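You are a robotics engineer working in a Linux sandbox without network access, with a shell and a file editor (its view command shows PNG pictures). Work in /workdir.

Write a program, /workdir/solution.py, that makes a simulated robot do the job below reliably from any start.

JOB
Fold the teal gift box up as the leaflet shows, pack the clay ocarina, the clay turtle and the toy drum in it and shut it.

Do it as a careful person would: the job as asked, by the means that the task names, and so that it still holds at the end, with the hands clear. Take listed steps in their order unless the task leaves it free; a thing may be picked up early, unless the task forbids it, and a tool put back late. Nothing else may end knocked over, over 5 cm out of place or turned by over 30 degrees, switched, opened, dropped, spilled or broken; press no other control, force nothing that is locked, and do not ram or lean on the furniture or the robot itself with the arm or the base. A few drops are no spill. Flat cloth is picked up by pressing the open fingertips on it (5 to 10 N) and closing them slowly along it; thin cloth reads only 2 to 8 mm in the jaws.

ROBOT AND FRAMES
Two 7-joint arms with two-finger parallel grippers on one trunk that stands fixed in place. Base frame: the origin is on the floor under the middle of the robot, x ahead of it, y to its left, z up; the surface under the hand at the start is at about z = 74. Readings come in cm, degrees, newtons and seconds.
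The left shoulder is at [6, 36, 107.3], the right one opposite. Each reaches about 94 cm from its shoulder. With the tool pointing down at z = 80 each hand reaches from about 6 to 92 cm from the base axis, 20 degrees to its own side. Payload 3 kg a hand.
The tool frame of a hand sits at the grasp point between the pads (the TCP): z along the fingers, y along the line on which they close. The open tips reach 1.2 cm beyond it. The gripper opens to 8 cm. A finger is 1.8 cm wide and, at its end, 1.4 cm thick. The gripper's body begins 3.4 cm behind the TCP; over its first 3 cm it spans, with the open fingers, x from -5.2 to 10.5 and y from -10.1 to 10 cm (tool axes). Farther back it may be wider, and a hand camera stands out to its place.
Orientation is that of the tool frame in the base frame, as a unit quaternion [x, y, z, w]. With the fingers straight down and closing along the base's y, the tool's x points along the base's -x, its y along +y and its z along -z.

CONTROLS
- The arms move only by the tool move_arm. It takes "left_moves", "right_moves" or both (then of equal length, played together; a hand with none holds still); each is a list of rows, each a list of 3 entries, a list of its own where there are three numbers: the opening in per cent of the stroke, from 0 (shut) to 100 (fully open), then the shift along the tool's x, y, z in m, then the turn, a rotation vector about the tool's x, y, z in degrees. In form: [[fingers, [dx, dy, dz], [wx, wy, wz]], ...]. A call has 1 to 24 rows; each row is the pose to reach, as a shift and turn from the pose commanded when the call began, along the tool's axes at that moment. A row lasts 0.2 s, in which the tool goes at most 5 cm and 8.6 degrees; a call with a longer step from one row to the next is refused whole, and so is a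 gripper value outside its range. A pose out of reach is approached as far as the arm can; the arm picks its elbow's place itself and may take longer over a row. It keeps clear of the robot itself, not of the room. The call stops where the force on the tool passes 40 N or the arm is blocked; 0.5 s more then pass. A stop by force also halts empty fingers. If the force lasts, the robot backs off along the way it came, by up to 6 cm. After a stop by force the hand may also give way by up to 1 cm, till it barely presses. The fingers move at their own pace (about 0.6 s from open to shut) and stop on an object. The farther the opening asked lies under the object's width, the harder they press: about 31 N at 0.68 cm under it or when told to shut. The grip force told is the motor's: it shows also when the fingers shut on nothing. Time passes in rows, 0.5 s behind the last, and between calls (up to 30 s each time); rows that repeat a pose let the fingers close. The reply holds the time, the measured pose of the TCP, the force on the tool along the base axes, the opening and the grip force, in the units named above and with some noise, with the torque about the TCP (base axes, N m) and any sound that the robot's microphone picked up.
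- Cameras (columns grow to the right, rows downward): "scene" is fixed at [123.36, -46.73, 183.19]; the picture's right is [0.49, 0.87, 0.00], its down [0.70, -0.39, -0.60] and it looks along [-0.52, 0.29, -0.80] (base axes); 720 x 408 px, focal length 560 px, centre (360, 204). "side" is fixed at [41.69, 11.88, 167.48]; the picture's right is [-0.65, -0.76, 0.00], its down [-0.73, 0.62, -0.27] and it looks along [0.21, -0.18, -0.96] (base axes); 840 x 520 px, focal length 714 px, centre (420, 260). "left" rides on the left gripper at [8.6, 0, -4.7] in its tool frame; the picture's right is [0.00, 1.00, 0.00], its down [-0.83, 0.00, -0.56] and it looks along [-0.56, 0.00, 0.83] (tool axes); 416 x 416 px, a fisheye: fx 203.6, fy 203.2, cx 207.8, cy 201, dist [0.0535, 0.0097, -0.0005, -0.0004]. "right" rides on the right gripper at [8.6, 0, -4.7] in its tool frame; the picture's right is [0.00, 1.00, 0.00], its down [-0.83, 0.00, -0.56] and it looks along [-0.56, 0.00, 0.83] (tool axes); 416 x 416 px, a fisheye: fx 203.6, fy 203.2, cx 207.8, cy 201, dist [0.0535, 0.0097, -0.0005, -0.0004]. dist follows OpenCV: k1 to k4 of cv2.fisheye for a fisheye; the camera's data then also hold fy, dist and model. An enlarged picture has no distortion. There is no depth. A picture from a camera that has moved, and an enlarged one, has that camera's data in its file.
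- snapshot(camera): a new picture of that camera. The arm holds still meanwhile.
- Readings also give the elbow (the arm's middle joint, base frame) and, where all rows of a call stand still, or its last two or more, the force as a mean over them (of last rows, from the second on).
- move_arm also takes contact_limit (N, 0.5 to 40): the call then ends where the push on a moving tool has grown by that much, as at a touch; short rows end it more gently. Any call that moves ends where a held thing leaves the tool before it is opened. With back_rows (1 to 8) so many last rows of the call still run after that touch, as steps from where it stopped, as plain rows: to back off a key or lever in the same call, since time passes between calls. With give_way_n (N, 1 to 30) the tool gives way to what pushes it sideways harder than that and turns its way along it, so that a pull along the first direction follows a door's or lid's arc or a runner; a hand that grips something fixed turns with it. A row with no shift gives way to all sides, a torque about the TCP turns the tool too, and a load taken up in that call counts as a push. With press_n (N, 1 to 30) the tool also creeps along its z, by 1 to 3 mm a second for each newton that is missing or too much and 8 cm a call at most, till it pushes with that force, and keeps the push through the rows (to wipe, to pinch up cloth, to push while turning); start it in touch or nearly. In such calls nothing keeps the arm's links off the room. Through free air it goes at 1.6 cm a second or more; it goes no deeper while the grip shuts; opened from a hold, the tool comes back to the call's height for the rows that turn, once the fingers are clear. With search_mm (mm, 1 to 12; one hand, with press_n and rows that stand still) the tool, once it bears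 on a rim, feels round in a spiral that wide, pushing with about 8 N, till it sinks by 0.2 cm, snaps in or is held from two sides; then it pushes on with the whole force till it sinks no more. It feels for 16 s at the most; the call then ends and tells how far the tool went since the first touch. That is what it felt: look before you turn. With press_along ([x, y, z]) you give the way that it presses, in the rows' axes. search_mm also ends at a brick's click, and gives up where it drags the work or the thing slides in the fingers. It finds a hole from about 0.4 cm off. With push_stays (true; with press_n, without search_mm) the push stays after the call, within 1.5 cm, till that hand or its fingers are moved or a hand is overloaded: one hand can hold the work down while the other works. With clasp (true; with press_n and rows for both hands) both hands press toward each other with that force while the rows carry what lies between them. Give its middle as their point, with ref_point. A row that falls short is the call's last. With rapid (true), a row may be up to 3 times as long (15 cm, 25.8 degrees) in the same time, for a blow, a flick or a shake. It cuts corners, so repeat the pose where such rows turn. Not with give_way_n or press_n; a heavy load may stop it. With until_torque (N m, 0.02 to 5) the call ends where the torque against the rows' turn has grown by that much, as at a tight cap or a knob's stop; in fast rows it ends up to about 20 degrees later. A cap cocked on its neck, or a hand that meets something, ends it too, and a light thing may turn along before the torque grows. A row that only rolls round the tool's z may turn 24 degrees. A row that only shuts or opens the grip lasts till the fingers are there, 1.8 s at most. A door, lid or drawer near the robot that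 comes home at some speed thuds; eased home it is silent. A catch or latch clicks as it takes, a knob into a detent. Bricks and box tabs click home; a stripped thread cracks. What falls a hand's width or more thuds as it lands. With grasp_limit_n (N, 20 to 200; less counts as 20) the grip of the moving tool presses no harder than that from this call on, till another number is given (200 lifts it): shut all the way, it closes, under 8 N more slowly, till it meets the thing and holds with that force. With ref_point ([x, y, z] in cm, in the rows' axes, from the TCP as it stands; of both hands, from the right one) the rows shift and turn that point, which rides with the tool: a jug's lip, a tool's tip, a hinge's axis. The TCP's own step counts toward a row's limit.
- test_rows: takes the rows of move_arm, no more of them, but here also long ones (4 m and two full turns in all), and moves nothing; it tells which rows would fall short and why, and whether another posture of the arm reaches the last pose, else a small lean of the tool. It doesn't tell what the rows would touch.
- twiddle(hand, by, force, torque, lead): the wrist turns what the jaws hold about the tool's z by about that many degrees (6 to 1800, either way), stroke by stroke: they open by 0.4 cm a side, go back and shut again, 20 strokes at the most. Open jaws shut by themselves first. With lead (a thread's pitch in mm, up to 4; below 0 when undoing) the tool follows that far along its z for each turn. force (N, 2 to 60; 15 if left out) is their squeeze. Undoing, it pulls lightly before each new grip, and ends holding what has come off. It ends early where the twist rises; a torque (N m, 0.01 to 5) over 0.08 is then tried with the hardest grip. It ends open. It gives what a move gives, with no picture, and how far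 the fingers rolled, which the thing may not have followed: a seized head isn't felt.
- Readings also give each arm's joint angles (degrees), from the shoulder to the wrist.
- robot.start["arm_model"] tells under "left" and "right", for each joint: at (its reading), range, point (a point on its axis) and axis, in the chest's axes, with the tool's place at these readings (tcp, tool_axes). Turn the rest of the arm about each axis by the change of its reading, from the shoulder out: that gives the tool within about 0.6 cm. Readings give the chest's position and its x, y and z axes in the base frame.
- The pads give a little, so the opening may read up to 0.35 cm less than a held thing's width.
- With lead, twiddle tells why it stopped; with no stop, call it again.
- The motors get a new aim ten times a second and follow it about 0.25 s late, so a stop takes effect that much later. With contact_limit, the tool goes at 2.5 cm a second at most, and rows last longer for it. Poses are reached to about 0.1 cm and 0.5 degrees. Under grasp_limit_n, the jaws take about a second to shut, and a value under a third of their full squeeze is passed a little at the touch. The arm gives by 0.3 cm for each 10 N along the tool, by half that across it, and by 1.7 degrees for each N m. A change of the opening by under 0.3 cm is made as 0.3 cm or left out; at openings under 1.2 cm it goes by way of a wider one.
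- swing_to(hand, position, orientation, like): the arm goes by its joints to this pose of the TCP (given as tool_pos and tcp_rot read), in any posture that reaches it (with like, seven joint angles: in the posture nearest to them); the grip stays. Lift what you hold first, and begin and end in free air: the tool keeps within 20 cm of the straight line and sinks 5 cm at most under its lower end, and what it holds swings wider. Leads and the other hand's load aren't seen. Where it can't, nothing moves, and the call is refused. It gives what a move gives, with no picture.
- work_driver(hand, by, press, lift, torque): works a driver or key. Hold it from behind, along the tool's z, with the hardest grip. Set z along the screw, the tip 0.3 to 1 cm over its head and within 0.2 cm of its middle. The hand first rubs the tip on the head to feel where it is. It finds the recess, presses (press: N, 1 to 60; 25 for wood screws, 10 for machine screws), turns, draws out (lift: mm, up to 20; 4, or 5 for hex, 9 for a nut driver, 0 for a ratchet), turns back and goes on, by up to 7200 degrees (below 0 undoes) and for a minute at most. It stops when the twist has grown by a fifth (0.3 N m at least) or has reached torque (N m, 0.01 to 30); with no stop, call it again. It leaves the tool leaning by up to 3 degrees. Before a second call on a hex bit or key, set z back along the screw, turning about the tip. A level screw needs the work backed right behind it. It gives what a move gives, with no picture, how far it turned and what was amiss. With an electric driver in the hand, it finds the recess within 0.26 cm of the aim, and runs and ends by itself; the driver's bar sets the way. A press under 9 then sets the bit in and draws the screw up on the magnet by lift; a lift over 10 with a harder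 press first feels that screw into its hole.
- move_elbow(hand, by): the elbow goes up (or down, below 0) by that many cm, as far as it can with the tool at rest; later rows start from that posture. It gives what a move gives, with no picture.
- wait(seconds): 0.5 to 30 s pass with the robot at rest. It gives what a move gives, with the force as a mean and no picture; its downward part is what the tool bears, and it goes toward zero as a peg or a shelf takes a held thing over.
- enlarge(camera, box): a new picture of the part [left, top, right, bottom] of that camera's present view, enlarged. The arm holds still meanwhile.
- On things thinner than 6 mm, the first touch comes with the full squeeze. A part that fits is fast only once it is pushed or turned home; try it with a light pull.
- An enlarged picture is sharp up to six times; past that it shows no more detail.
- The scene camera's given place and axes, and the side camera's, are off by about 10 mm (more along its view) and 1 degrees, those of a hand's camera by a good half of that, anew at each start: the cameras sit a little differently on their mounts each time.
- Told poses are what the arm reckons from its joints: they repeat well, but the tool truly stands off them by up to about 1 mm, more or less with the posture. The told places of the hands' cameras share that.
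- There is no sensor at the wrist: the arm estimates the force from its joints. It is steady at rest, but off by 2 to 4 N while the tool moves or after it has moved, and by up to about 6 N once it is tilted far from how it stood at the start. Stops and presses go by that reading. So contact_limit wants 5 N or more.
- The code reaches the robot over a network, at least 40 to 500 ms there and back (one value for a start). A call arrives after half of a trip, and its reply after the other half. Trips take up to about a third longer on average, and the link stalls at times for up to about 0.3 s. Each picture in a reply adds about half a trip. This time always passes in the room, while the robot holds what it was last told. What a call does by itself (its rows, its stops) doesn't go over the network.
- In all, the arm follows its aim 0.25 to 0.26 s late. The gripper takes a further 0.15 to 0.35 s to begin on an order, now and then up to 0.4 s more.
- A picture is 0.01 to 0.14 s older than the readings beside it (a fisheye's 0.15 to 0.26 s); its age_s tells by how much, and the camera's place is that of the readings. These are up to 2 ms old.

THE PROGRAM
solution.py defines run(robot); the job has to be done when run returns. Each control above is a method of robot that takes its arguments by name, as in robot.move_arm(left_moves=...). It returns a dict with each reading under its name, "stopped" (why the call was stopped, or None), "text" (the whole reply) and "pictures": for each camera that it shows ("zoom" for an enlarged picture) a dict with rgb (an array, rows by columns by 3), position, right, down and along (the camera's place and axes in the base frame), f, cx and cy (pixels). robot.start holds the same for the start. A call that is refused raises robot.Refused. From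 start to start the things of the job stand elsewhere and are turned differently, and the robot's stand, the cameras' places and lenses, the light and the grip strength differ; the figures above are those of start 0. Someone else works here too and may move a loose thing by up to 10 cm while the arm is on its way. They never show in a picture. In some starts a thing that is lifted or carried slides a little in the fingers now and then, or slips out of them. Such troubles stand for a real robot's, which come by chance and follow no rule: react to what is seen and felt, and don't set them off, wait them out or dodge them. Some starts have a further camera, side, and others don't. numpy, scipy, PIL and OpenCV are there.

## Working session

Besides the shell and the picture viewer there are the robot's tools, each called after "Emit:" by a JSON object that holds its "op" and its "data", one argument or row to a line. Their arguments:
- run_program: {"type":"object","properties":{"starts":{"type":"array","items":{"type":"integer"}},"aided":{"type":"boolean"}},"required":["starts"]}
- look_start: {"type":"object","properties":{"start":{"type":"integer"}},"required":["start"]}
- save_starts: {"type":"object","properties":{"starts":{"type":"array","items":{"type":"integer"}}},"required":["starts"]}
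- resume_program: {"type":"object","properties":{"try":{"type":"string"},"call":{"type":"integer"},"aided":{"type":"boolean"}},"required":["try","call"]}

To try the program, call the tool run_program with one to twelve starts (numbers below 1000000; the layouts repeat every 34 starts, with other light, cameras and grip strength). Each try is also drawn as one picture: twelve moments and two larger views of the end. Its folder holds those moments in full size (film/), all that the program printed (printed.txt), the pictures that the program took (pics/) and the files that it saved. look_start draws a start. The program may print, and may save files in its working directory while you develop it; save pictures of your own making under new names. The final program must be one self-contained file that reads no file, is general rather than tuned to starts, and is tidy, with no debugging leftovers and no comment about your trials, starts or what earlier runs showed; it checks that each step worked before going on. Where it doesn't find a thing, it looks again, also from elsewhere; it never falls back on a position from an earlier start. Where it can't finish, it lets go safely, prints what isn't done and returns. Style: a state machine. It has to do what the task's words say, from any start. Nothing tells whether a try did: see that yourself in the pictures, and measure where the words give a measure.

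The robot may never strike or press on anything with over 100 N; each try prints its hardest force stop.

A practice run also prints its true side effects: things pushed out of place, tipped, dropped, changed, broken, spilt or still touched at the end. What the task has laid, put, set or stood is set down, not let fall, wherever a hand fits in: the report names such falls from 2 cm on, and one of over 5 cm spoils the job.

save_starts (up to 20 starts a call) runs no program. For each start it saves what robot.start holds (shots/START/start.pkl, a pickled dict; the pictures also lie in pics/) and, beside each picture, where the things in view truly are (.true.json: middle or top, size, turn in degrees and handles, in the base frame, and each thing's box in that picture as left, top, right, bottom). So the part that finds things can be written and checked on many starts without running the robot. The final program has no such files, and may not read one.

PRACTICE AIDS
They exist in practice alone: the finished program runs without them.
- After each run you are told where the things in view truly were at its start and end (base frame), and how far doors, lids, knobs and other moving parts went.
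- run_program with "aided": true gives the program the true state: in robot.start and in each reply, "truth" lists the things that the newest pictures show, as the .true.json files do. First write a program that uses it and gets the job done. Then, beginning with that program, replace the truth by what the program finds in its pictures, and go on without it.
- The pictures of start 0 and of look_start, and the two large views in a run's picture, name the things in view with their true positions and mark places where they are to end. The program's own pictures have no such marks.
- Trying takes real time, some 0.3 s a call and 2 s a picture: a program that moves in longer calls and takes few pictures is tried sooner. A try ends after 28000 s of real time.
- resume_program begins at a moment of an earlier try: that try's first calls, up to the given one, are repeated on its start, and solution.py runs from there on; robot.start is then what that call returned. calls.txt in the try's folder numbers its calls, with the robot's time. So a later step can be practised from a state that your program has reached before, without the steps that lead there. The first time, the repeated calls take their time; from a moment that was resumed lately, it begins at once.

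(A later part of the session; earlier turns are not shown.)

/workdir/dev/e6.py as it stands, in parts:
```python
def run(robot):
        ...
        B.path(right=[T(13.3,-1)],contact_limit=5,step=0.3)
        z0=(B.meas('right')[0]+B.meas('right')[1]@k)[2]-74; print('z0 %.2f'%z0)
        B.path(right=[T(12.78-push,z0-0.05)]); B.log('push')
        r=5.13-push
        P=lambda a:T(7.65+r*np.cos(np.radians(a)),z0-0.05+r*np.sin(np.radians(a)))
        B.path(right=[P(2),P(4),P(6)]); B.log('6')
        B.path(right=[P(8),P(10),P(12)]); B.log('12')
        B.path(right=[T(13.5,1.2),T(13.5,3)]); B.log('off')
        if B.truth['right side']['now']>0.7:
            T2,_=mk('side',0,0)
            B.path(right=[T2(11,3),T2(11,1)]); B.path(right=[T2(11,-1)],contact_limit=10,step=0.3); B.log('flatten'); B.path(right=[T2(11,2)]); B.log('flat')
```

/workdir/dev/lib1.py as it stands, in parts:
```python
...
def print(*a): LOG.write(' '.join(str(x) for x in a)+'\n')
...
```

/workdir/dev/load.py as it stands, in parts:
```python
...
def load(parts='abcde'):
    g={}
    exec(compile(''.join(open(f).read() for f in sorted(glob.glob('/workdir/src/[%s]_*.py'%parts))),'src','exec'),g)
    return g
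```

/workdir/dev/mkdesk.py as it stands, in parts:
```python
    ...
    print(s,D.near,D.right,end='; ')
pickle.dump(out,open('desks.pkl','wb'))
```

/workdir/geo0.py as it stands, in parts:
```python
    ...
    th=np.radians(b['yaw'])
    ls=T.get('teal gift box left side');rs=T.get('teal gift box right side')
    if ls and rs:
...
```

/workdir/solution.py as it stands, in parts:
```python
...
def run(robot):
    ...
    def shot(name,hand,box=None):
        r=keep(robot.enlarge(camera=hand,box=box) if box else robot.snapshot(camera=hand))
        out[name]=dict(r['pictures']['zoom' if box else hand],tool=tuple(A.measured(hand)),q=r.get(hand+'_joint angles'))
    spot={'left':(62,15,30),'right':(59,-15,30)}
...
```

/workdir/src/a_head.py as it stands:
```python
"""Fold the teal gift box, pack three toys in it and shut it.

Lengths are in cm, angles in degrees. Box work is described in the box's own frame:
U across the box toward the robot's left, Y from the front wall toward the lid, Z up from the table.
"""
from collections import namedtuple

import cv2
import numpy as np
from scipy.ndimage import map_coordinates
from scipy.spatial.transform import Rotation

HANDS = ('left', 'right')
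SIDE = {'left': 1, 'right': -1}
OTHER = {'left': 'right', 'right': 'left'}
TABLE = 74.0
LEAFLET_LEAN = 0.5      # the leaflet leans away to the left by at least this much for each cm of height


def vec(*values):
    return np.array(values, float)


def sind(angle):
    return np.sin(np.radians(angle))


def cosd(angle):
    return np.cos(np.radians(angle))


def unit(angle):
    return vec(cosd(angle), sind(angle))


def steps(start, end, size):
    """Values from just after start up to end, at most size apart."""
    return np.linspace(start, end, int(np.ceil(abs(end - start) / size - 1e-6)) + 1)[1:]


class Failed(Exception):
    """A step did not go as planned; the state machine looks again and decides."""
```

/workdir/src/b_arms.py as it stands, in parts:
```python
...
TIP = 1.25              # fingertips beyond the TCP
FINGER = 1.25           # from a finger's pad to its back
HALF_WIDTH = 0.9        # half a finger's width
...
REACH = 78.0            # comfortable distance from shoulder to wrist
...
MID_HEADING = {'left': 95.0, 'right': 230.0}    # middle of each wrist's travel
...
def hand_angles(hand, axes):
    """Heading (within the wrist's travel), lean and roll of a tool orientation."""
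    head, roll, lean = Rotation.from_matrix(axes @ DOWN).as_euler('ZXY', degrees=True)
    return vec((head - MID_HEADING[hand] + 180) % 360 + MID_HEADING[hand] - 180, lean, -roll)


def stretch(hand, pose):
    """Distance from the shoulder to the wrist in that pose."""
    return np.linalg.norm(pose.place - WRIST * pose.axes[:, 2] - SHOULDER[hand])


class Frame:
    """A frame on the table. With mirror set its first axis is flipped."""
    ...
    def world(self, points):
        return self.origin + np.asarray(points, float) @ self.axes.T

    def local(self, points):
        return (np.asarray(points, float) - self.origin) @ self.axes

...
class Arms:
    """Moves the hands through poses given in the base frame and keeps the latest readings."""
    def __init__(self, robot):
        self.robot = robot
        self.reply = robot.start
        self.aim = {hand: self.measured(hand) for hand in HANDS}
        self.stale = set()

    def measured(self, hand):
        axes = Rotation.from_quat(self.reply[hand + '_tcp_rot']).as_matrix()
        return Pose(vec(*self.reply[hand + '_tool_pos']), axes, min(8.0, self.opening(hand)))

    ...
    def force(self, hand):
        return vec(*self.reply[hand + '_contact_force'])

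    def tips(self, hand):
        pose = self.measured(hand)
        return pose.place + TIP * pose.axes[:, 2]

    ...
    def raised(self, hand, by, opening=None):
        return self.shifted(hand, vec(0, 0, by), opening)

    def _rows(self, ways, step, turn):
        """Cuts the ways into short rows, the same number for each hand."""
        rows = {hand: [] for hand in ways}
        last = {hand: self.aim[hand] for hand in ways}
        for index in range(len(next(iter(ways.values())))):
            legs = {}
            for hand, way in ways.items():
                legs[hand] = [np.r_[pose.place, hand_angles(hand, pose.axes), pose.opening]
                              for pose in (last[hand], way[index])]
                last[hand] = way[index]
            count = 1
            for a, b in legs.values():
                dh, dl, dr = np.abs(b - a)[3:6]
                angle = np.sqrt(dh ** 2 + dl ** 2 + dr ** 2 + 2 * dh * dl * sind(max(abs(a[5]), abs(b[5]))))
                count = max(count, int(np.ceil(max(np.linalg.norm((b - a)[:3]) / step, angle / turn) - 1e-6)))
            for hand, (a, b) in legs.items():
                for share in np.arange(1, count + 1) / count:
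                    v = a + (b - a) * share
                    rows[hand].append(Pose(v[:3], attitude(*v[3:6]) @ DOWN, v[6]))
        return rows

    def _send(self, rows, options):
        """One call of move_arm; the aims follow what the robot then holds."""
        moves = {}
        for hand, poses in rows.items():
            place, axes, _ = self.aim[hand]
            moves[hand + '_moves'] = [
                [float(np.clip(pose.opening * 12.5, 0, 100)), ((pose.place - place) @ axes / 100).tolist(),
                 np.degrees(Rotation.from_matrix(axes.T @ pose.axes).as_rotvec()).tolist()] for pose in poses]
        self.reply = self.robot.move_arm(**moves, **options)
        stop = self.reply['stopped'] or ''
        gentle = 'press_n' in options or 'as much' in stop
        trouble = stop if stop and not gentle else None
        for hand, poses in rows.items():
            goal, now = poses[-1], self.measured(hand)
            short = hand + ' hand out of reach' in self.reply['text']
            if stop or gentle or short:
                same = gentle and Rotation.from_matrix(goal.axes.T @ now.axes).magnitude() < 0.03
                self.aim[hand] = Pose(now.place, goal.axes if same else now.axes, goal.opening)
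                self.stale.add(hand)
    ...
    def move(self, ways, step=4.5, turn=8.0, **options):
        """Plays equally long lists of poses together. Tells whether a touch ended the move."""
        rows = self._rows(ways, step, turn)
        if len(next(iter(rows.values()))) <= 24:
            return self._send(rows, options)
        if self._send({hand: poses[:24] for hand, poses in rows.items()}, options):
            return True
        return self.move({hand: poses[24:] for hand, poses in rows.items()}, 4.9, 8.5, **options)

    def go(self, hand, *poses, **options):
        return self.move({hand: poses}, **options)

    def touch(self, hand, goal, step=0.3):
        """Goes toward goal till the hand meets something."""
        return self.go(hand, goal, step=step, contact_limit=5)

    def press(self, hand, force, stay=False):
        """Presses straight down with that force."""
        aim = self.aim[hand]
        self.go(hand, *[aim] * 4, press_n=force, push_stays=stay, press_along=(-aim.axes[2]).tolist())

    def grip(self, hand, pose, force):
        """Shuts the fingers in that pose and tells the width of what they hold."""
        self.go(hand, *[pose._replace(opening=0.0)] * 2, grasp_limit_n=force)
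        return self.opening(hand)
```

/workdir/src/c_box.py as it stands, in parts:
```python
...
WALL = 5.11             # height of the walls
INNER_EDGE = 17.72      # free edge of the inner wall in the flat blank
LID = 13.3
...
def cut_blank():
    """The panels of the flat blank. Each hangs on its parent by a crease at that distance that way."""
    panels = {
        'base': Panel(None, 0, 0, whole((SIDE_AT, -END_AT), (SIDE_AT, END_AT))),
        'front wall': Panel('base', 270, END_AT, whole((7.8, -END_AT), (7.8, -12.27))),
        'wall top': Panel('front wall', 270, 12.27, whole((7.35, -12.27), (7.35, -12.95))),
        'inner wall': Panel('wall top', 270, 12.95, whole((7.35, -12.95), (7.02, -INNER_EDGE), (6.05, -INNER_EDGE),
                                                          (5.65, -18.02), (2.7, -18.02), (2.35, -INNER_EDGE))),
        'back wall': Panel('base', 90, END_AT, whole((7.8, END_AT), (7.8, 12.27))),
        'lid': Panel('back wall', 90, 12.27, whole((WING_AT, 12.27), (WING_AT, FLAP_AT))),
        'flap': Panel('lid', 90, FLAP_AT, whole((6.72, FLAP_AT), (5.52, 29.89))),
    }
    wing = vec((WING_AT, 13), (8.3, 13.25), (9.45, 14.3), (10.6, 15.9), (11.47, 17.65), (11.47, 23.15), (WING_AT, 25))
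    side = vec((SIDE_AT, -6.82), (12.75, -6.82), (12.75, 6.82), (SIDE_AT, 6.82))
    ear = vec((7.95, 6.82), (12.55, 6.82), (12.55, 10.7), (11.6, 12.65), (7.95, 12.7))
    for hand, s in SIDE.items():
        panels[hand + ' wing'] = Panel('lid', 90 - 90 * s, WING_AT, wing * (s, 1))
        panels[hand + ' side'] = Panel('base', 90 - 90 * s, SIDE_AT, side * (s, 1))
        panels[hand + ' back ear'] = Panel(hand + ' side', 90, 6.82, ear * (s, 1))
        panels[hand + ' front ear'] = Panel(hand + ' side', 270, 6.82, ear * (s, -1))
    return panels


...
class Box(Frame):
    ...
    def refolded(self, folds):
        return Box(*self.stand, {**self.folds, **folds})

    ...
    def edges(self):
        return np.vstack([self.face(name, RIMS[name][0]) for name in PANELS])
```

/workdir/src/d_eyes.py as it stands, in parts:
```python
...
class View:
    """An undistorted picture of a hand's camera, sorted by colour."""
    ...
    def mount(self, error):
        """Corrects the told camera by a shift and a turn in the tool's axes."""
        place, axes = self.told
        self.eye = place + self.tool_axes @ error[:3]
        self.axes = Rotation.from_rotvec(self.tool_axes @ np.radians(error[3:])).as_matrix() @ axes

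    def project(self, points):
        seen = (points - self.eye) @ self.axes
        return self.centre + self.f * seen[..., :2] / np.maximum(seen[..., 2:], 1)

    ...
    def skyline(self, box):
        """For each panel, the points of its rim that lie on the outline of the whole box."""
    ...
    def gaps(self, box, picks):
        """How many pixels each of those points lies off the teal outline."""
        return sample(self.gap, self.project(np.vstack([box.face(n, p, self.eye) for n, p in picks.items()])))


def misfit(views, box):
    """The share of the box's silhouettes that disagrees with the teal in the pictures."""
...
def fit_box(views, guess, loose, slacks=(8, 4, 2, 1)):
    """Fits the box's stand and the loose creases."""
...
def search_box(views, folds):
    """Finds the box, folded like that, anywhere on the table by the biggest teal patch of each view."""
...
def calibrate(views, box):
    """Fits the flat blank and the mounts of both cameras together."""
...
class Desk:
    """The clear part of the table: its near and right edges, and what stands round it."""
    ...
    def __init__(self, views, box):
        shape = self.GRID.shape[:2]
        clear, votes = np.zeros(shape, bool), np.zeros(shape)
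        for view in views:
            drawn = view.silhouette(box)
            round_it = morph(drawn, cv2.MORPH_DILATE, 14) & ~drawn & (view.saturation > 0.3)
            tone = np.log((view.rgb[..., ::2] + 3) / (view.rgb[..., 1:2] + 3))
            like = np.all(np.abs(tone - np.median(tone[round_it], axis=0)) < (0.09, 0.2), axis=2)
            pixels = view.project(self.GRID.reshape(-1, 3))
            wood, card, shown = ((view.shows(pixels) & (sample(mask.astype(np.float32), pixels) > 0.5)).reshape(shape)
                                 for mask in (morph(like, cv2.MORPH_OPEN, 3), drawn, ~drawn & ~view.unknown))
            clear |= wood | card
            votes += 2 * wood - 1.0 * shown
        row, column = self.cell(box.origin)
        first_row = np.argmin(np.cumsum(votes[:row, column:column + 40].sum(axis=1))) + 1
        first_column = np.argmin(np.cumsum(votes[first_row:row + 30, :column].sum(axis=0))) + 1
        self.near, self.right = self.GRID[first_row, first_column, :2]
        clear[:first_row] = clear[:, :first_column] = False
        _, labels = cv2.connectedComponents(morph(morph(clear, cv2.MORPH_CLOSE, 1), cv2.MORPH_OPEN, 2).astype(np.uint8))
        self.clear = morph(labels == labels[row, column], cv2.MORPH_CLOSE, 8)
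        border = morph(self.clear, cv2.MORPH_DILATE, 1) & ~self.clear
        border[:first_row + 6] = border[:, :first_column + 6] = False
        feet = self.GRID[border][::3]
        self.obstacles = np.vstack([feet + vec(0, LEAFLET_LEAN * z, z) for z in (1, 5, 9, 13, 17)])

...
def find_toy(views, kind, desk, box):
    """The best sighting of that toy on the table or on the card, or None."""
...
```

```bash
cd /workdir && python3 - <<'EOF'
p='src/d_eyes.py'; s=open(p).read()
a=s.index("            tone = np.log("); b=s.index("            pixels = view.project(self.GRID")
s=s[:a]+'''            like = ((np.abs(view.hue - np.median(view.hue[round_it])) < 6)
                    & (view.saturation > 0.6 * np.median(view.saturation[round_it])))
'''+s[b:]
open(p,'w').write(s)
EOF
cd dev && python3 v3.py 5 6 11 13 14 15 16 17 22 23 26 30 | cut -c1-18 | tr '\n' ';'; python3 mkdesk.py
```

```text
5 23.5 -32.5 625  ;6 28.5 -17.5 585  ;11 33.5 -23.0 465 ;13 24.0 -28.0 660 ;14 33.5 -38.0 460 ;15 28.5 -27.5 595 ;16 24.0 -37.5 575 ;17 33.5 -22.5 570 ;22 28.5 -33.0 605 ;23 28.5 -27.5 595 ;26 38.5 -23.0 380 ;30 28.5 -33.0 615 ;0 29.0 -33.0; 1 28.5 -33.5; 2 23.5 -18.0; 3 23.0 -18.5; 4 32.5 -37.5; 5 23.5 -32.5; 6 28.5 -17.5; 7 23.0 -18.0; 8 28.5 -28.0; 9 23.5 -32.5; 10 29.0 -33.5; 11 33.5 -23.0; 12 24.0 -28.0; 13 24.0 -28.0; 14 33.5 -38.0; 15 28.5 -27.5; 16 24.0 -37.5; 17 33.5 -22.5; 18 24.0 -22.5; 19 29.0 -33.0; 20 33.5 -28.0; 21 34.0 -23.0; 22 28.5 -33.0; 23 28.5 -27.5; 24 24.0 -18.5; 25 23.5 -23.0; 26 38.5 -23.0; 27 24.0 -37.5; 28 29.0 -27.5; 29 29.5 -28.0; 30 28.5 -33.0; 31 29.5 -33.5; 32 34.0 -27.5; 33 32.5 -34.0; 
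```

View /workdir/v/a.png

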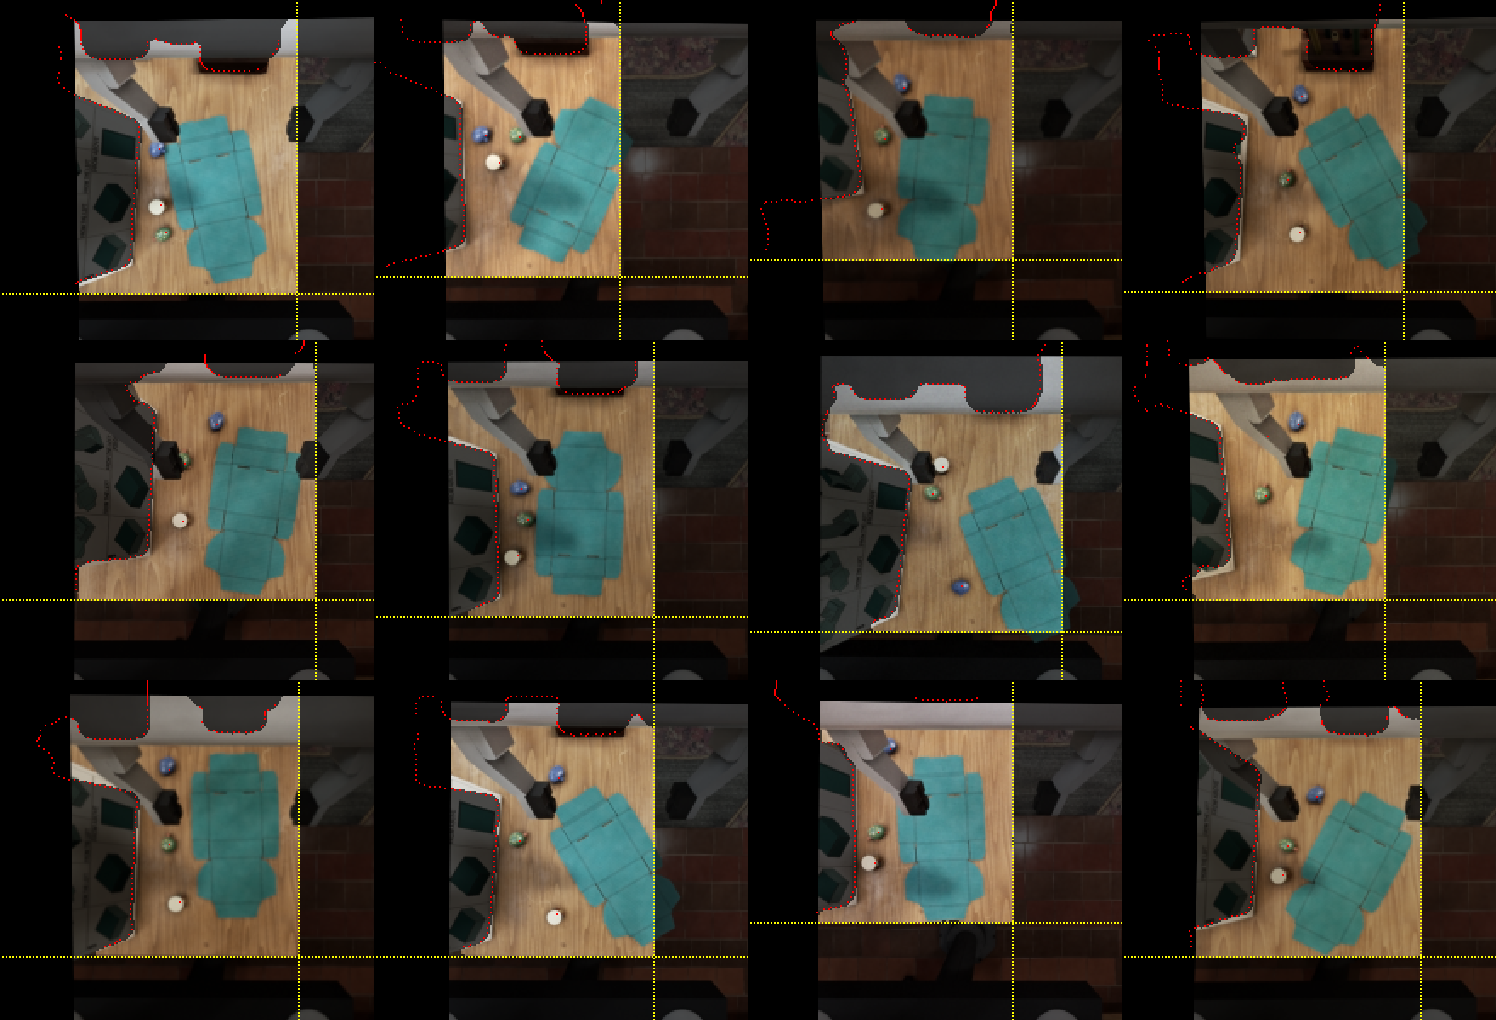

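```bash
cd /workdir && cat > src/e_plan.py <<'EOF'
# ---------------------------------------------------------------- planning

def outward(hand):
    """The heading, in the box's frame, that turns a hand's camera to its own side."""
    return 90 - 90 * SIDE[hand]


def roles(box):
    """The hand that works at the front wall and the one that works at the lid. The right one takes the far end."""
    return ('right', 'left') if box.axes[0, 1] < 0 else ('left', 'right')


def clearance(pose, points, load=0.0):
    """The least distance from the hand, and a toy of that radius in it, to any of the points."""
    if not len(points):
        return np.inf
    half = pose.opening / 2
    low = vec((-1, half, -1), (-1, half, -3.4), (-3, 0, -30), (-5.2, 0, -30), (-6, 0, -30), (-load, 0, -0.6))
    high = vec((1, half + 1.4, TIP), (1, half + 2.2, -1), (3, 10.2, -3.4), (10.5, 3, -3.4), (6, 6, -9), (load, load, 1.7))
    seen = (points - pose.place) @ pose.axes
    seen[:, 1] = np.abs(seen[:, 1])
    beyond = np.maximum(np.maximum(low[:, None] - seen, seen - high[:, None]), 0)[:6 if load else 5]
    return np.sqrt((beyond ** 2).sum(axis=2).min())


def toy_points(toys):
    """Points that fill the toys' bodies."""
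    points = [toy.place + vec(*reach * KINDS[name].sizes[0] * unit(way), z) for name, toy in toys.items()
              for way in range(0, 360, 30) for reach, z in ((1.1, 1.2), (0.6, 2.2))]
    return vec(*points).reshape(-1, 3)


def lack(have, want):
    return max(0.0, want - have)


def key_poses(box, phase):
    """The farthest-flung poses of a phase of the folding, and the stretch of the box that needs table under it."""
    front, lid = roles(box)
    f, l = SIDE[front], SIDE[lid]
    if phase == 'tray':
        poses = [(front, box.pose((0, -19.5, 0), outward(front))),
                 (front, box.pose((0, -17, 3.7), outward(front), 0, -15 * f)),
                 (lid, box.pose((2.5 * l, 16.5, 0.4), 90, 6, -6 * l, 5)),
                 (lid, box.pose((7.8 * l, 4, 3.3), 90, 22, -5 * l, 5))]
        for hand, s in SIDE.items():
            poses += [(hand, box.pose((15 * s, 0, 0), 90)), (hand, box.pose((14.5 * s, 0, 1), outward(hand), 8)),
                      *[(hand, box.pose((5.4 * s, y, 2.6), outward(hand), 8, 0, 7)) for y in (-6.5, 6.5)]]
        return poses, (-13, 18)
    poses = [(front, box.pose((10.7 * f, -7, 5.4), 270, 22, 0, 8)), (front, box.pose((0, 9, 4), 90, 33, 0, 8)),
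             (lid, box.pose((3 * l, -6, 12), outward(lid), 8, -20 * l, 4))]
    if phase == 'shut':
        return poses + [(lid, box.pose((3 * l, 27, 11), outward(lid), 8, 10 * l))], (-9, 10)
    poses += [(lid, box.pose((4.4 * l, 32, 0), outward(lid))), (lid, box.pose((4.4 * l, 29.7, 3.3), outward(lid), 0, 15 * l))]
    for hand, s in SIDE.items():
        poses += [(hand, box.pose((13.7 * s, 20.2, 0), 90)), (hand, box.pose((13.2 * s, 20.2, 1), outward(hand), 9)),
                  (hand, box.pose((4.4 * s, 19, 0.4), outward(hand), 10, 0, 4))]
    return poses, (-9, 23.5)


def sweep(box, goal):
    """The box at some moments of a slide to that stand."""
    return [Box(*box.stand + share * (goal - box.stand), box.folds) for share in (0.25, 0.5, 0.75, 1)]


class Siting:
    """Rates places for the box: in reach, on the table and clear of everything else."""

    def __init__(self, box, desk, toys):
        self.box, self.desk, self.toys = box, desk, toys
        self.yaw = 90 * np.sign(sind(box.stand[2])) + 360 * np.round(box.stand[2] / 360)
        self.rim = box.local(box.edges())
        self.toy_points = toy_points(toys)

    def trouble(self, stand, phase):
        """By how many cm, in all, that stand falls short for the phase."""
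        frame = Frame(*stand, mirror=self.yaw < 0)
        poses, span = key_poses(frame, phase)
        corners = frame.world([(u, y, 0) for u in (-9.5, 9.5) for y in span])
        return (lack(corners[:, 0].min(), self.desk.near) + lack(corners[:, 1].min(), self.desk.right)
                + sum(lack(REACH, stretch(hand, pose)) for hand, pose in poses)
                + lack(min(clearance(pose, self.desk.obstacles) for hand, pose in poses if hand == 'left'), 2)
                + lack(min(clearance(pose, self.toy_points) for _, pose in poses), 1))

    def shove(self, stand):
        """How far the card would push into the toys on its way to that stand."""
        worst = 0.0
        for share in np.linspace(0.2, 1, 5):
            rim = Frame(*self.box.stand + share * (stand - self.box.stand), mirror=self.yaw < 0).world(self.rim)
            for name, toy in self.toys.items():
                gap = np.linalg.norm((rim - toy.place)[:, :2], axis=1).min()
                inside = cv2.pointPolygonTest(cv2.convexHull(rim[:, :2].astype(np.float32)), toy.place[:2], False) > 0
                worst = max(worst, lack(-gap if inside else gap, KINDS[name].radius + 0.5))
        return worst

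    def best(self, phase, later):
        def cost(place):
            stand = vec(*place, self.yaw)
            return (self.trouble(stand, phase) + 0.3 * sum(self.trouble(stand, other) for other in later)
                    + 0.5 * self.shove(stand) + 0.01 * np.linalg.norm(place - self.box.stand[:2])
                    + 0.03 * lack(place[1] - self.desk.right, 13) + 0.03 * lack(place[0], 52))

        place = min((vec(x, y) for x in range(42, 70, 4) for y in range(-28, 4, 4)), key=cost)
        for size in (2, 1, 0.5):
            place = min((place + size * vec(x, y) for x in (-1, 0, 1) for y in (-1, 0, 1)), key=cost)
        return vec(*place, self.yaw)


def within_wrist(hand, pose):
    return abs(hand_angles(hand, pose.axes)[0] - MID_HEADING[hand]) < 158


def grasps(name, toy, points):
    """For each hand, the best way to take the toy and its cost. Far toys are taken with the hand leaning back."""
    kind, spot = KINDS[name], Frame(*toy.place[:2], z=toy.place[2])
    best = {}
    for hand in HANDS:
        for head in toy.heading + np.arange(0, 360, 15):
            for lean in range(0, -50, -9):
                for opening in (7.2, 5.8):
                    pose = spot.pose((0, 0, GRASP_LEVEL + 0.95 * sind(-lean)), head, lean, 0, opening)
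                    pose = pose._replace(place=pose.place + vec(*unit(head), 0) * 0.6 * sind(-lean))
                    cost = (3 * lack(REACH, stretch(hand, pose)) - lean / 12 + 0.4 * (7.2 - opening) + 0.3 * (hand == 'right')
                            + (kind.sizes[0] > kind.sizes[1]) * 3 * sind(head - toy.heading) ** 2)
                    if within_wrist(hand, pose) and cost < best.get(hand, (np.inf,))[0]:
                        cost += 5 * lack(clearance(pose, points), 1.5)
                        best[hand] = min(best.get(hand, (np.inf,)), (cost, pose), key=lambda option: option[0])
    return best


def stowed(name, toy, box, slack=0.0):
    """Whether the toy lies in the tray, clear of where the wings and the flap go."""
    u, y, _ = box.local(toy.place)
    size = KINDS[name].sizes[0] - slack
    return abs(u) + size < 6.5 and -5.6 < y - size and y + size < 6.7


def slot(name, hand, box, others, points):
    """The best pose in which that hand can lay the toy in the tray, and its cost."""
    kind = KINDS[name]
    best = np.inf, None
    for u in kind.slot[0] + np.arange(-7, 7.1, 0.5):
        for y in kind.slot[1] + np.arange(-6, 6.1, 0.5):
            place = box.world((u, y, 0))
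            if not stowed(name, Toy(place, 0), box, slack=-0.3):
                continue
            base = 0.2 * np.hypot(u - kind.slot[0], y - kind.slot[1]) + 5 * sum(
                lack(np.linalg.norm((place - toy.place)[:2]), kind.sizes[0] + KINDS[other].sizes[0] + 0.8)
                for other, toy in others.items())
            for head in range(0, 360, 90):
                pose = box.pose((u, y, 2 * SKIN + GRASP_LEVEL), head, 0, 0, 2 * kind.sizes[1] + 0.8)
                cost = (base + 3 * lack(REACH, stretch(hand, pose))
                        + 5 * lack(6.5 - abs(u), kind.radius if head % 180 == 0 else 0))
                if within_wrist(hand, pose) and cost < best[0]:
                    cost += 5 * lack(clearance(pose._replace(place=pose.place + vec(0, 0, 1)), points), 0.6)
                    best = min(best, (cost, pose), key=lambda option: option[0])
    return best


EOF
sed -i "s/^HALF_WIDTH = 0.9 .*/&\nGRASP_LEVEL = 0.45      # fingertips over the floor when they take a toy/" src/b_arms.py
cd dev && cat > p1.py <<'EOF'
from v1 import *
from types import SimpleNamespace as NS
DS=pickle.load(open('desks.pkl','rb'))
DONE={**dict.fromkeys(CREASES,90.),'back wall':23,'lid':6,'flap':50,'left wing':97,'right wing':97}
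for s in map(int,sys.argv[1:]) if sys.argv[1:] else range(34):
    d=DS[s]; desk=NS(near=d['near'],right=d['right'],obstacles=d['obstacles']); toys={n:Toy(*v) for n,v in d['toys'].items()}
    b=Box(*d['stand']); t=time.process_time()
    S=Siting(b,desk,toys); g=S.best('tray',['lid','shut']); o='%d (%.0f %.0f %.0f)->(%.1f %.1f) tr %.1f %.1f %.1f sh %.1f'%(s,*b.stand,*g[:2],*[S.trouble(g,p) for p in ('tray','lid','shut')],S.shove(g))
    t1=time.process_time()-t
    b=Box(*g,{**DONE,'back wall':0,'lid':0,'flap':0,'left wing':0,'right wing':0}); S=Siting(b,desk,toys)
    if S.trouble(g,'lid')+S.trouble(g,'shut')>0.5:
        g=S.best('lid',['shut']); o+=' =>(%.1f %.1f) %.1f %.1f sh %.1f'%(*g[:2],S.trouble(g,'lid'),S.trouble(g,'shut'),S.shove(g))
    b=Box(*g,DONE); t=time.process_time()
    for n in KINDS:
        others={k:v for k,v in toys.items() if k!=n}; pts=np.vstack([desk.obstacles,b.edges(),toy_points(others)])
        G=grasps(n,toys[n],pts); SL={h:slot(n,h,b,others,pts) for h in G}; h=min(G,key=lambda h:G[h][0]+SL[h][0])
        a=hand_angles(h,G[h][1].axes); p=b.local(SL[h][1].place)
        o+=' | %s %.0f/%.0f c%.1f %.1f,%.1f c%.1f'%(h[0],a[0],a[1],G[h][0],*p[:2],SL[h][0]); toys[n]=Toy(b.world((*p[:2],0.3)),0)
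    print(o,'t%.0f,%.0f'%(t1,time.process_time()-t))
EOF
python3 p1.py
```

```text
0 (58 -15 -91)->(43.0 -14.5) tr 0.0 0.0 0.0 sh 0.0 | l 50/-27 c4.5 -3.4,1.6 c0.0 | r 294/0 c2.1 2.9,1.6 c0.0 | r 258/0 c0.3 -0.1,-2.9 c0.1 t0,1
1 (67 -14 68)->(57.0 -13.5) tr 0.0 0.0 0.0 sh 0.0 | l -22/-9 c0.8 -3.4,1.6 c0.0 | l 248/0 c1.5 2.9,1.6 c0.0 | r 253/0 c0.3 -0.1,-2.9 c0.1 t0,1
2 (60 -4 91)->(53.5 -4.0) tr 0.0 0.0 0.0 sh 0.0 | l 116/0 c1.5 -3.4,1.6 c0.0 | l -55/0 c1.5 2.9,1.6 c0.0 | l 167/0 c0.0 -0.1,-2.9 c0.1 t0,1
3 (56 1 71)->(52.0 -0.5) tr 0.0 0.0 0.0 sh 0.0 | l 251/0 c0.0 -3.4,1.6 c0.0 | l 89/-27 c2.2 2.9,1.6 c0.0 | r 257/0 c0.3 -0.1,-2.9 c0.1 t0,1
4 (68 -18 110)->(56.0 -15.0) tr 0.0 0.0 0.0 sh 0.0 | l 42/-45 c6.4 -3.4,1.6 c0.0 | l -56/0 c0.2 2.9,1.6 c0.0 | l 73/-9 c0.8 -0.1,-2.9 c0.1 t0,1
5 (57 -8 101)->(53.5 -16.0) tr 0.0 0.0 0.0 sh 0.0 | r 278/0 c2.5 -3.4,1.6 c0.0 | l 133/0 c0.5 2.9,1.6 c0.0 | l 246/0 c0.0 -0.1,-2.9 c0.1 t0,1
6 (52 -1 -114)->(42.0 -2.0) tr 0.0 0.0 0.0 sh 0.0 | l -60/0 c1.7 -3.4,1.6 c0.0 | l 181/-9 c1.0 2.9,1.6 c0.0 | l 70/0 c0.0 -0.1,-2.9 c0.1 t0,1
7 (65 -2 94)->(53.5 -3.5) tr 0.0 0.0 0.0 sh 0.0 | l -32/0 c0.0 -3.4,1.6 c0.0 | l 91/0 c0.0 2.9,1.6 c0.0 | l 102/0 c0.0 -0.1,-2.9 c0.1 t0,1
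8 (62 -11 80)->(56.5 -10.5) tr 0.0 0.0 0.0 sh 0.0 | l 88/0 c0.0 -3.4,1.6 c0.0 | r 281/0 c0.3 2.9,1.6 c0.0 | l 118/0 c0.0 -0.1,-2.9 c0.1 t0,1
9 (51 -11 108)->(52.0 -13.5) tr 0.0 0.0 0.0 sh 0.0 | l 40/0 c0.0 -3.4,1.6 c0.0 | l 219/0 c0.0 2.9,1.6 c0.0 | r 257/0 c0.3 -0.1,-2.9 c0.1 t0,1
10 (70 -16 73)->(56.5 -14.5) tr 0.0 0.0 0.0 sh 0.0 | l -49/-9 c1.0 -3.4,1.6 c0.0 | l 52/-9 c0.8 2.9,1.6 c0.0 | l -50/0 c0.0 -0.1,-2.9 c0.1 t0,1
11 (63 -3 85)->(56.5 -10.5) tr 0.0 0.5 0.0 sh 0.0 | l -4/-18 c1.7 -3.4,1.6 c0.0 | l -45/0 c1.5 2.9,1.6 c0.0 | l 204/0 c0.0 -0.1,-2.9 c0.1 t0,1
12 (67 -10 112)->(57.0 -12.0) tr 0.0 0.0 0.0 sh 0.0 | l -17/0 c0.7 -3.4,1.6 c0.0 | l 191/0 c0.0 2.9,1.6 c0.0 | l 104/0 c0.0 -0.1,-2.9 c0.1 t0,1
13 (60 -13 119)->(56.5 -14.5) tr 0.0 0.0 0.0 sh 0.0 | l 22/-27 c2.7 -3.4,1.6 c0.0 | l -14/0 c0.0 2.9,1.6 c0.0 | l 43/0 c0.0 -0.1,-2.9 c0.1 t0,1
14 (65 -20 82)->(54.0 -18.0) tr 0.1 3.0 0.0 sh 0.0 =>(57.0 -13.5) 0.0 0.0 sh 0.0 | r 337/-27 c2.5 -3.4,1.6 c0.0 | l -51/0 c1.5 2.9,1.6 c0.0 | r 256/-18 c1.8 -0.1,-2.9 c0.1 t0,1
15 (53 -6 -92)->(45.0 -10.0) tr 0.0 0.0 0.0 sh 0.0 | r 281/0 c0.3 -3.4,1.6 c0.0 | l 244/0 c0.0 2.9,1.6 c0.0 | r 259/0 c0.3 -0.1,-2.9 c0.1 t0,1
16 (51 -23 113)->(48.5 -23.5) tr 0.0 0.0 0.0 sh 0.0 | l 88/0 c0.0 -3.4,1.6 c0.0 | l 235/0 c0.6 2.9,1.6 c0.0 | l 44/0 c0.0 -0.1,-2.9 c0.1 t0,1
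17 (65 -11 77)->(56.5 -10.5) tr 0.0 0.5 0.0 sh 0.0 | l -18/-27 c2.4 -3.4,1.6 c0.0 | l -13/0 c0.0 2.9,1.6 c0.0 | l -37/-9 c0.8 -0.1,-2.9 c0.1 t0,1
18 (64 -0 85)->(54.5 -5.5) tr 0.0 0.0 0.0 sh 0.0 | l -9/0 c0.0 -3.4,1.6 c0.0 | l 151/0 c0.0 2.9,1.6 c0.0 | l 248/0 c0.0 -0.1,-2.9 c0.1 t0,1
19 (61 -16 65)->(57.0 -13.5) tr 0.0 0.0 0.0 sh 0.0 | l 136/0 c0.0 -3.4,1.6 c0.0 | l 252/0 c3.6 2.9,1.6 c0.0 | r 262/0 c0.3 -0.1,-2.9 c0.1 t0,1
20 (68 -8 81)->(57.0 -11.5) tr 0.1 0.0 0.0 sh 0.0 | l -17/-27 c9.4 -3.4,1.6 c0.0 | l 122/-9 c0.8 2.9,1.6 c0.0 | l 243/0 c0.0 -0.1,-2.9 c0.1 t0,1
21 (60 -3 96)->(56.5 -10.5) tr 0.0 1.0 0.0 sh 0.0 =>(57.5 -10.0) 0.0 0.0 sh 0.0 | l 92/0 c0.0 -3.4,1.6 c0.0 | l 249/0 c0.2 2.9,1.6 c0.0 | l 197/0 c0.0 -0.1,-2.9 c0.1 t0,1
22 (70 -14 91)->(57.0 -13.5) tr 0.0 0.0 0.0 sh 0.0 | l -33/-18 c1.5 -3.4,1.6 c0.0 | l 46/0 c1.5 2.9,1.6 c0.0 | l 78/0 c0.0 -0.1,-2.9 c0.1 t0,1
23 (60 -13 121)->(56.0 -13.0) tr 0.0 0.0 0.0 sh 0.0 | l -41/-18 c1.5 -3.4,1.6 c0.0 | r 286/0 c0.5 2.9,1.6 c0.0 | l 88/0 c1.0 -0.1,-2.9 c0.1 t0,1
24 (56 -0 -121)->(42.0 -2.0) tr 0.0 0.0 0.0 sh 0.0 | l -54/0 c0.8 -3.4,1.6 c0.0 | l 133/-9 c1.5 2.9,1.6 c0.0 | l 250/0 c0.0 -0.1,-2.9 c0.1 t0,1
25 (47 -8 -80)->(45.0 -10.0) tr 0.0 0.0 0.0 sh 0.0 | l -26/-18 c1.5 -3.4,1.6 c0.0 | l -11/0 c0.0 2.9,1.6 c0.0 | l 178/0 c0.0 -0.1,-2.9 c0.1 t0,1
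26 (69 -2 93)->(57.0 -12.0) tr 0.0 5.0 0.0 sh 0.0 =>(62.0 -5.0) 0.0 0.0 sh 0.0 | l -28/-27 c5.0 -3.4,1.6 c0.0 | l 116/-18 c2.2 2.9,1.6 c0.0 | r 258/0 c0.3 -0.1,-2.9 c0.1 t0,1
27 (56 -21 -93)->(42.5 -15.5) tr 0.0 0.0 0.0 sh 0.0 | r 272/0 c0.5 -3.4,1.6 c0.0 | l 58/-9 c1.5 2.9,1.6 c0.0 | r 253/0 c0.3 -0.1,-2.9 c0.1 t0,1
28 (51 -6 100)->(52.5 -6.5) tr 0.0 0.0 0.0 sh 0.0 | l 43/0 c0.0 -3.4,1.6 c0.0 | l -50/0 c1.5 2.9,1.6 c0.0 | l 137/0 c0.0 -0.1,-2.9 c0.1 t0,1
29 (67 -13 76)->(57.0 -13.0) tr 0.0 0.0 0.0 sh 0.0 | l -53/-18 c3.3 -3.4,1.6 c0.0 | l 90/-18 c1.5 2.9,1.6 c0.0 | l -57/0 c0.0 -0.1,-2.9 c0.1 t0,1
30 (58 -14 62)->(57.0 -13.5) tr 0.0 0.0 0.0 sh 0.0 | r 317/0 c0.5 -3.4,1.6 c0.0 | l 49/0 c0.2 2.9,1.6 c0.0 | l 240/0 c0.0 -0.1,-2.9 c0.1 t0,1
31 (63 -20 65)->(54.0 -18.0) tr 0.0 0.0 0.0 sh 0.0 | l 56/0 c0.0 -3.4,1.6 c0.0 | l 36/-18 c1.5 2.9,1.6 c0.0 | l -16/0 c0.0 -0.1,-2.9 c0.1 t0,1
32 (62 -12 68)->(57.0 -12.0) tr 0.0 0.5 0.0 sh 0.0 | l 123/-18 c3.4 -3.4,1.6 c0.0 | l 186/0 c0.0 2.9,1.6 c0.0 | r 277/0 c0.3 -0.1,-2.9 c0.1 t0,1
33 (62 -11 101)->(57.0 -12.5) tr 0.0 0.0 0.0 sh 0.0 | l 44/-45 c8.5 -3.4,1.6 c0.0 | r 276/0 c1.4 2.9,1.6 c0.0 | l 62/-9 c0.8 -0.1,-2.9 c0.1 t0,1
```

```bash
cd /workdir && sed -i 's/for lean in range(0, -50, -9):/for lean in range(0, -41, -8):/' src/e_plan.py && cat > src/f_steps.py <<'EOF'
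# ---------------------------------------------------------------- folding

def lifted(pose, by):
    return pose._replace(place=pose.place + vec(0, 0, by))


def over(pose, height):
    """That pose with the fingertips at this height over the table."""
    return lifted(pose, TABLE + height - pose.place[2] - TIP * pose.axes[2, 2])


class Crease:
    """One spot on a crease, with a panel of that length lying flat beyond it."""

    def __init__(self, box, way, at, length, beside):
        self.box, self.way, self.at, self.length, self.beside = box, way, at, length, vec(*beside)

    def point(self, out, z):
        return vec(*self.beside + (self.at + out) * unit(self.way), z)

    def on_panel(self, angle, radius):
        """How far out and up the panel's outer face is at that fold and radius."""
        return radius * unit(angle) + SKIN * vec(sind(angle), 1 - cosd(angle))

    def finger_back(self, out, z, head, tilt=0.0, lean=0.0):
        """The back of the shut fingers faces the crease; the hand tilts away from it."""
        sense = sind(self.way - head)
        return self.box.pose(self.point(out, z), head, lean, sense * tilt, aside=-sense * FINGER)

    def finger_side(self, out, z, lean, ahead=HALF_WIDTH):
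        """The side of the shut fingers faces the crease; the camera faces away from it."""
        return self.box.pose(self.point(out, z), self.way, lean, ahead=-ahead)


class Folder:
    """The hand movements that fold the box. Each takes the box as it was last seen."""

    def __init__(self, arms):
        self.arms = arms

    def hold(self, hand, pose, force):
        """Comes down on the card and keeps it pressed to the table."""
        self.arms.go(hand, lifted(pose, 0.6))
        self.arms.touch(hand, lifted(pose, -0.9))
        self.arms.press(hand, force, stay=True)
        if abs(self.arms.measured(hand).place[2] - pose.place[2]) > 0.9:
            raise Failed('the %s hand found nothing to hold down' % hand)

    def take_wall(self, hand, pose, force=30):
        if not 0.12 < self.arms.grip(hand, pose, force) < 0.7:
            raise Failed('the %s hand did not get hold of the card' % hand)

    def lift_edge(self, hand, crease, head, bite, top=48):
        """Feels for a flat panel's edge, bites into it and raises it, so that it then stays off the table."""
        arms, edge = self.arms, crease.length
        out = crease.box.axes @ vec(*unit(crease.way), 0)
        ready = crease.finger_back(edge + 0.9, 0.05, head)
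        arms.go(hand, over(ready, 12), crease.finger_back(edge + 1.1, 1.5, head))
        if arms.touch(hand, ready):
            raise Failed('something lies in the way of the %s hand' % hand)
        free = arms.force(hand)
        for _ in range(4):
            arms.touch(hand, crease.finger_back(edge - 1.2, 0.05, head), step=0.15)
            felt = edge + 0.9 + (arms.measured(hand).place - ready.place) @ out
            arms.go(hand, crease.finger_back(felt - bite, 0.05, head))
            if (arms.force(hand) - free) @ out > 3.3:
                break
        else:
            raise Failed('the %s hand did not feel the edge' % hand)
        crease.at += felt - edge
        arms.go(hand, *[crease.finger_back(*crease.on_panel(a, edge - bite) + (0, 0.05), head,
                                           np.interp(a, (10, 50), (0, 15))) for a in steps(0, top, 3)])
        arms.go(hand, crease.finger_back(edge + 1, 2.2, head, 10), step=1)

    def push_over(self, hand, crease, finger, top, press=0):
        """Gets under a raised panel and folds it to that angle. finger(out, z, angle) gives the poses."""
        def at(angle):
            radius = crease.length - np.interp(angle, (15, 50, 90, 150), (0.25, 0.8, 1.2, 1.3))
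            return finger(*crease.on_panel(angle, radius) - (0, np.interp(angle, (15, 50, 75), (0.6, 0.4, 0))), angle)

        self.arms.go(hand, finger(crease.length + 1, 2.2, 15), finger(crease.length + 0.8, 0.5, 15), at(15))
        self.arms.go(hand, *map(at, steps(15, top, 4.5)))
        if press:
            self.arms.press(hand, press)
        self.arms.go(hand, *map(at, steps(top, 70 if press else 45, 10)))
        self.arms.go(hand, self.arms.raised(hand, 6))

    def slide(self, box, goal):
        """Moves the box to a new stand: by pressing on it while it is flat, later by a side wall."""
        arms, stands = self.arms, [box, *sweep(box, goal)]
        flat = min(box.folds['left side'], box.folds['right side']) < 55

        def way(hand):
            if flat:
                return [stand.pose((0, 4, 2 * SKIN), 90, opening=8) for stand in stands]
            slant = 90 - box.folds[hand + ' side']
            return [stand.pose((SIDE[hand] * (SIDE_AT + 3 * sind(slant)), 0, 3.1), 90, 0, -SIDE[hand] * slant)
                    for stand in stands]

        hand = min(HANDS, key=lambda hand: max(stretch(hand, pose) for pose in way(hand)))
        start, *rest = way(hand)
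        self.stand_aside(OTHER[hand])
        if flat:
            arms.go(hand, over(start, 14), lifted(start, 0.7))
            arms.touch(hand, lifted(start, -0.9))
            arms.press(hand, 9)
            sunk = arms.aim[hand].place[2] - start.place[2]
            arms.go(hand, *[lifted(pose, sunk) for pose in rest], step=0.8, turn=2, press_n=9)
            arms.go(hand, arms.raised(hand, 3), step=1)
        else:
            arms.go(hand, over(start, 16)._replace(opening=3.5), start._replace(opening=3.5))
            self.take_wall(hand, start)
            arms.go(hand, *rest, step=0.8, turn=2)
            arms.go(hand, *[rest[-1]._replace(opening=3.0)] * 2)

    def stand_aside(self, hand):
        self.arms.go(hand, Frame(0, 0).pose((48, 36 * SIDE[hand], 35), 180 - 90 * SIDE[hand], opening=8))

    def start_side(self, box, hand):
        other, crease = OTHER[hand], Crease(box, outward(hand), SIDE_AT, WALL, (0, 0))
        holding = box.pose((3.5 * SIDE[other], 0, 0.45), outward(other), 8, 0, 2)
        self.arms.move({hand: [crease.finger_back(WALL + 2, 12, 90)], other: [over(holding, 12)]})
        self.hold(other, holding, 18)
        self.lift_edge(hand, crease, 90, 0.27, 52)
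        self.arms.move({each: [over(self.arms.aim[each], 12)] for each in HANDS})

    def fold_sides(self, box):
        """Folds both sides in against each other, far past upright, since they spring back."""
        creases = {hand: Crease(box, outward(hand), SIDE_AT, WALL, (0, 0)) for hand in HANDS}

        def arc(angles, **options):
            ways = {hand: [] for hand in HANDS}
            for hand, crease in creases.items():
                for angle in angles:
                    radius = np.interp(angle, (20, 50, 90, 150), (WALL - 0.3, WALL - 0.8, 3.3, 2.6))
                    out, z = crease.on_panel(angle, radius) - (0, np.interp(angle, (20, 50, 70), (0.6, 0.4, 0)))
                    ways[hand].append(crease.finger_side(out, z, 8, np.interp(angle, (130, 170), (0.9, 0.7))))
            self.arms.move(ways, **options)

        self.arms.move({hand: [crease.finger_side(WALL + 1.5, 12, 8), crease.finger_side(WALL + 0.5, 1.0, 8)]
                        for hand, crease in creases.items()})
        arc(steps(15, 130, 5))
        arc(steps(130, 170, 3), contact_limit=30)
        arc(steps(140, 60, 8))

    def fold_ears(self, box, hand, ends):
        """One open hand sweeps a side's ears in, its inner finger backing the wall; the other holds the far side."""
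        arms, s, other = self.arms, SIDE[hand], OTHER[hand]

        def holding(slant, opening=0.0):
            return box.pose((-s * (SIDE_AT + 2.6 * sind(slant)), 0, SKIN + 2.6 * cosd(slant)), 90, 0, s * slant, opening)

        def spanning(end, inner, outer):
            inner, outer = vec(*inner) * (s, end), vec(*outer) * (s, end)
            head = np.degrees(np.arctan2(*(outer - inner)[::-1] * end)) - 90 * s
            return box.pose((*(inner + outer) / 2, 2.6), head, 8 * cosd(outward(hand) - head),
                            8 * sind(outward(hand) - head), np.linalg.norm(outer - inner) - 1.3)

        arms.move({hand: [box.pose((14 * s, 0, 13), outward(hand), 12, 0, 6.5)], other: [over(holding(8, 5), 12)]})
        arms.go(other, holding(8, 5))
        self.take_wall(other, holding(8))
        arms.go(other, lifted(holding(20), -0.1), turn=4)
        for end in ends:
            way = [spanning(end, *fingers) for fingers in (
                ((5.9, 3), (11, 10.3)), ((6.65, 3), (9.3, 10.3)), ((6.65, 2.5), (7, 10.6)), ((6.65, 2), (5, 10)),
                ((6.4, 0.5), (4.4, 8.2)), ((6, -2), (4.4, 5.6)), ((6, -3.5), (5.2, 4.2)), ((6, -4.5), (6, 3.4)))]
            arms.go(hand, lifted(way[0], 6), way[0])
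            arms.go(hand, *way[1:], way[-1], step=0.9, turn=4)
            arms.go(hand, *way[-2:2:-1], lifted(way[3], 6), step=1.5)
        arms.go(hand, box.pose((15 * s, 0, 14), outward(hand), 12, 0, 6.5))
        arms.go(other, holding(8), *[holding(8, 4)] * 3, turn=4)

    def hold_lid_flat(self, box, hand):
        pose = box.pose((2.5 * SIDE[hand], 16.5, 0.6), 90, 6, -6 * SIDE[hand], 5)
        self.arms.go(hand, over(pose, 14))
        self.hold(hand, pose, 22)

    def curl_front(self, box):
        """Stands the inner wall up, to have a handle for the front wall."""
        hand, other = roles(box)
        head, crease = outward(hand), Crease(box, 270, 12.45, INNER_EDGE - 12.45, (0, 0))
        self.hold_lid_flat(box, other)
        self.arms.go(hand, crease.finger_back(crease.length + 1, 14, head))
        if box.folds['wall top'] + box.folds['inner wall'] < 14:
            self.lift_edge(hand, crease, head, 0.22)
        self.push_over(hand, crease, lambda out, z, angle: crease.finger_back(
            out, z, head, np.interp(angle, (15, 60, 100), (8, 15, 10))), 100)

    def raise_front(self, box):
        """Grips the inner wall and carries the front wall up by it."""
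        arms, (hand, other) = self.arms, roles(box)

        def pose(y, z, opening, tilt=0.0):
            return box.pose((0, y, z), outward(hand), 0, SIDE[hand] * tilt, opening)

        def carried(angle):
            tilt = np.interp(angle, (0, 30, 90), (0, 10, 15))
            y = -END_AT - WALL * cosd(angle) + np.interp(angle, (0, 20, 70, 90), (-0.33, 0, 0.18, 0))
            return pose(y + 2.25 * sind(tilt), SKIN + WALL * sind(angle) + 2.25 * cosd(tilt), 0, tilt)

        self.hold_lid_flat(box, other)
        arms.go(hand, pose(-13.9, 14, 8), pose(-13.9, 2.2, 8))
        arms.go(hand, *[pose(-12.6 - opening / 6, 2.4 - opening / 40, opening) for opening in steps(8, 1, 0.5)])
        self.take_wall(hand, carried(0))
        arms.go(hand, *map(carried, steps(0, 87, 3)))
        arms.go(hand, *[pose(-7 - opening / 2, 7.6, opening) for opening in steps(0, 8, 1)], pose(-11, 14, 8))

    def lock_front(self, box):
        """Sweeps the inner wall over the ears and down into the tray, and pinches it to the front wall."""
        arms, (hand, other) = self.arms, roles(box)
        s = SIDE[hand]

        def holding(slant, opening):
            return box.pose((-s * (SIDE_AT + 3.2 * sind(slant)), 4, 3.3), 90, 22, s * slant, opening)

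        def sweeping(y, z):
            return box.pose((3 * s, y, z), outward(hand), 10, 0, 4.6, aside=s * (2.3 + FINGER))

        def pinching(opening):
            return box.pose((3 * s, -6.83, 2.1), outward(hand), 10, 0, opening)

        arms.go(other, over(holding(5, 5), 14), holding(5, 5))
        self.take_wall(other, holding(2, 0), 60)
        arms.go(hand, sweeping(-15, 14), sweeping(-14.5, 7.3))
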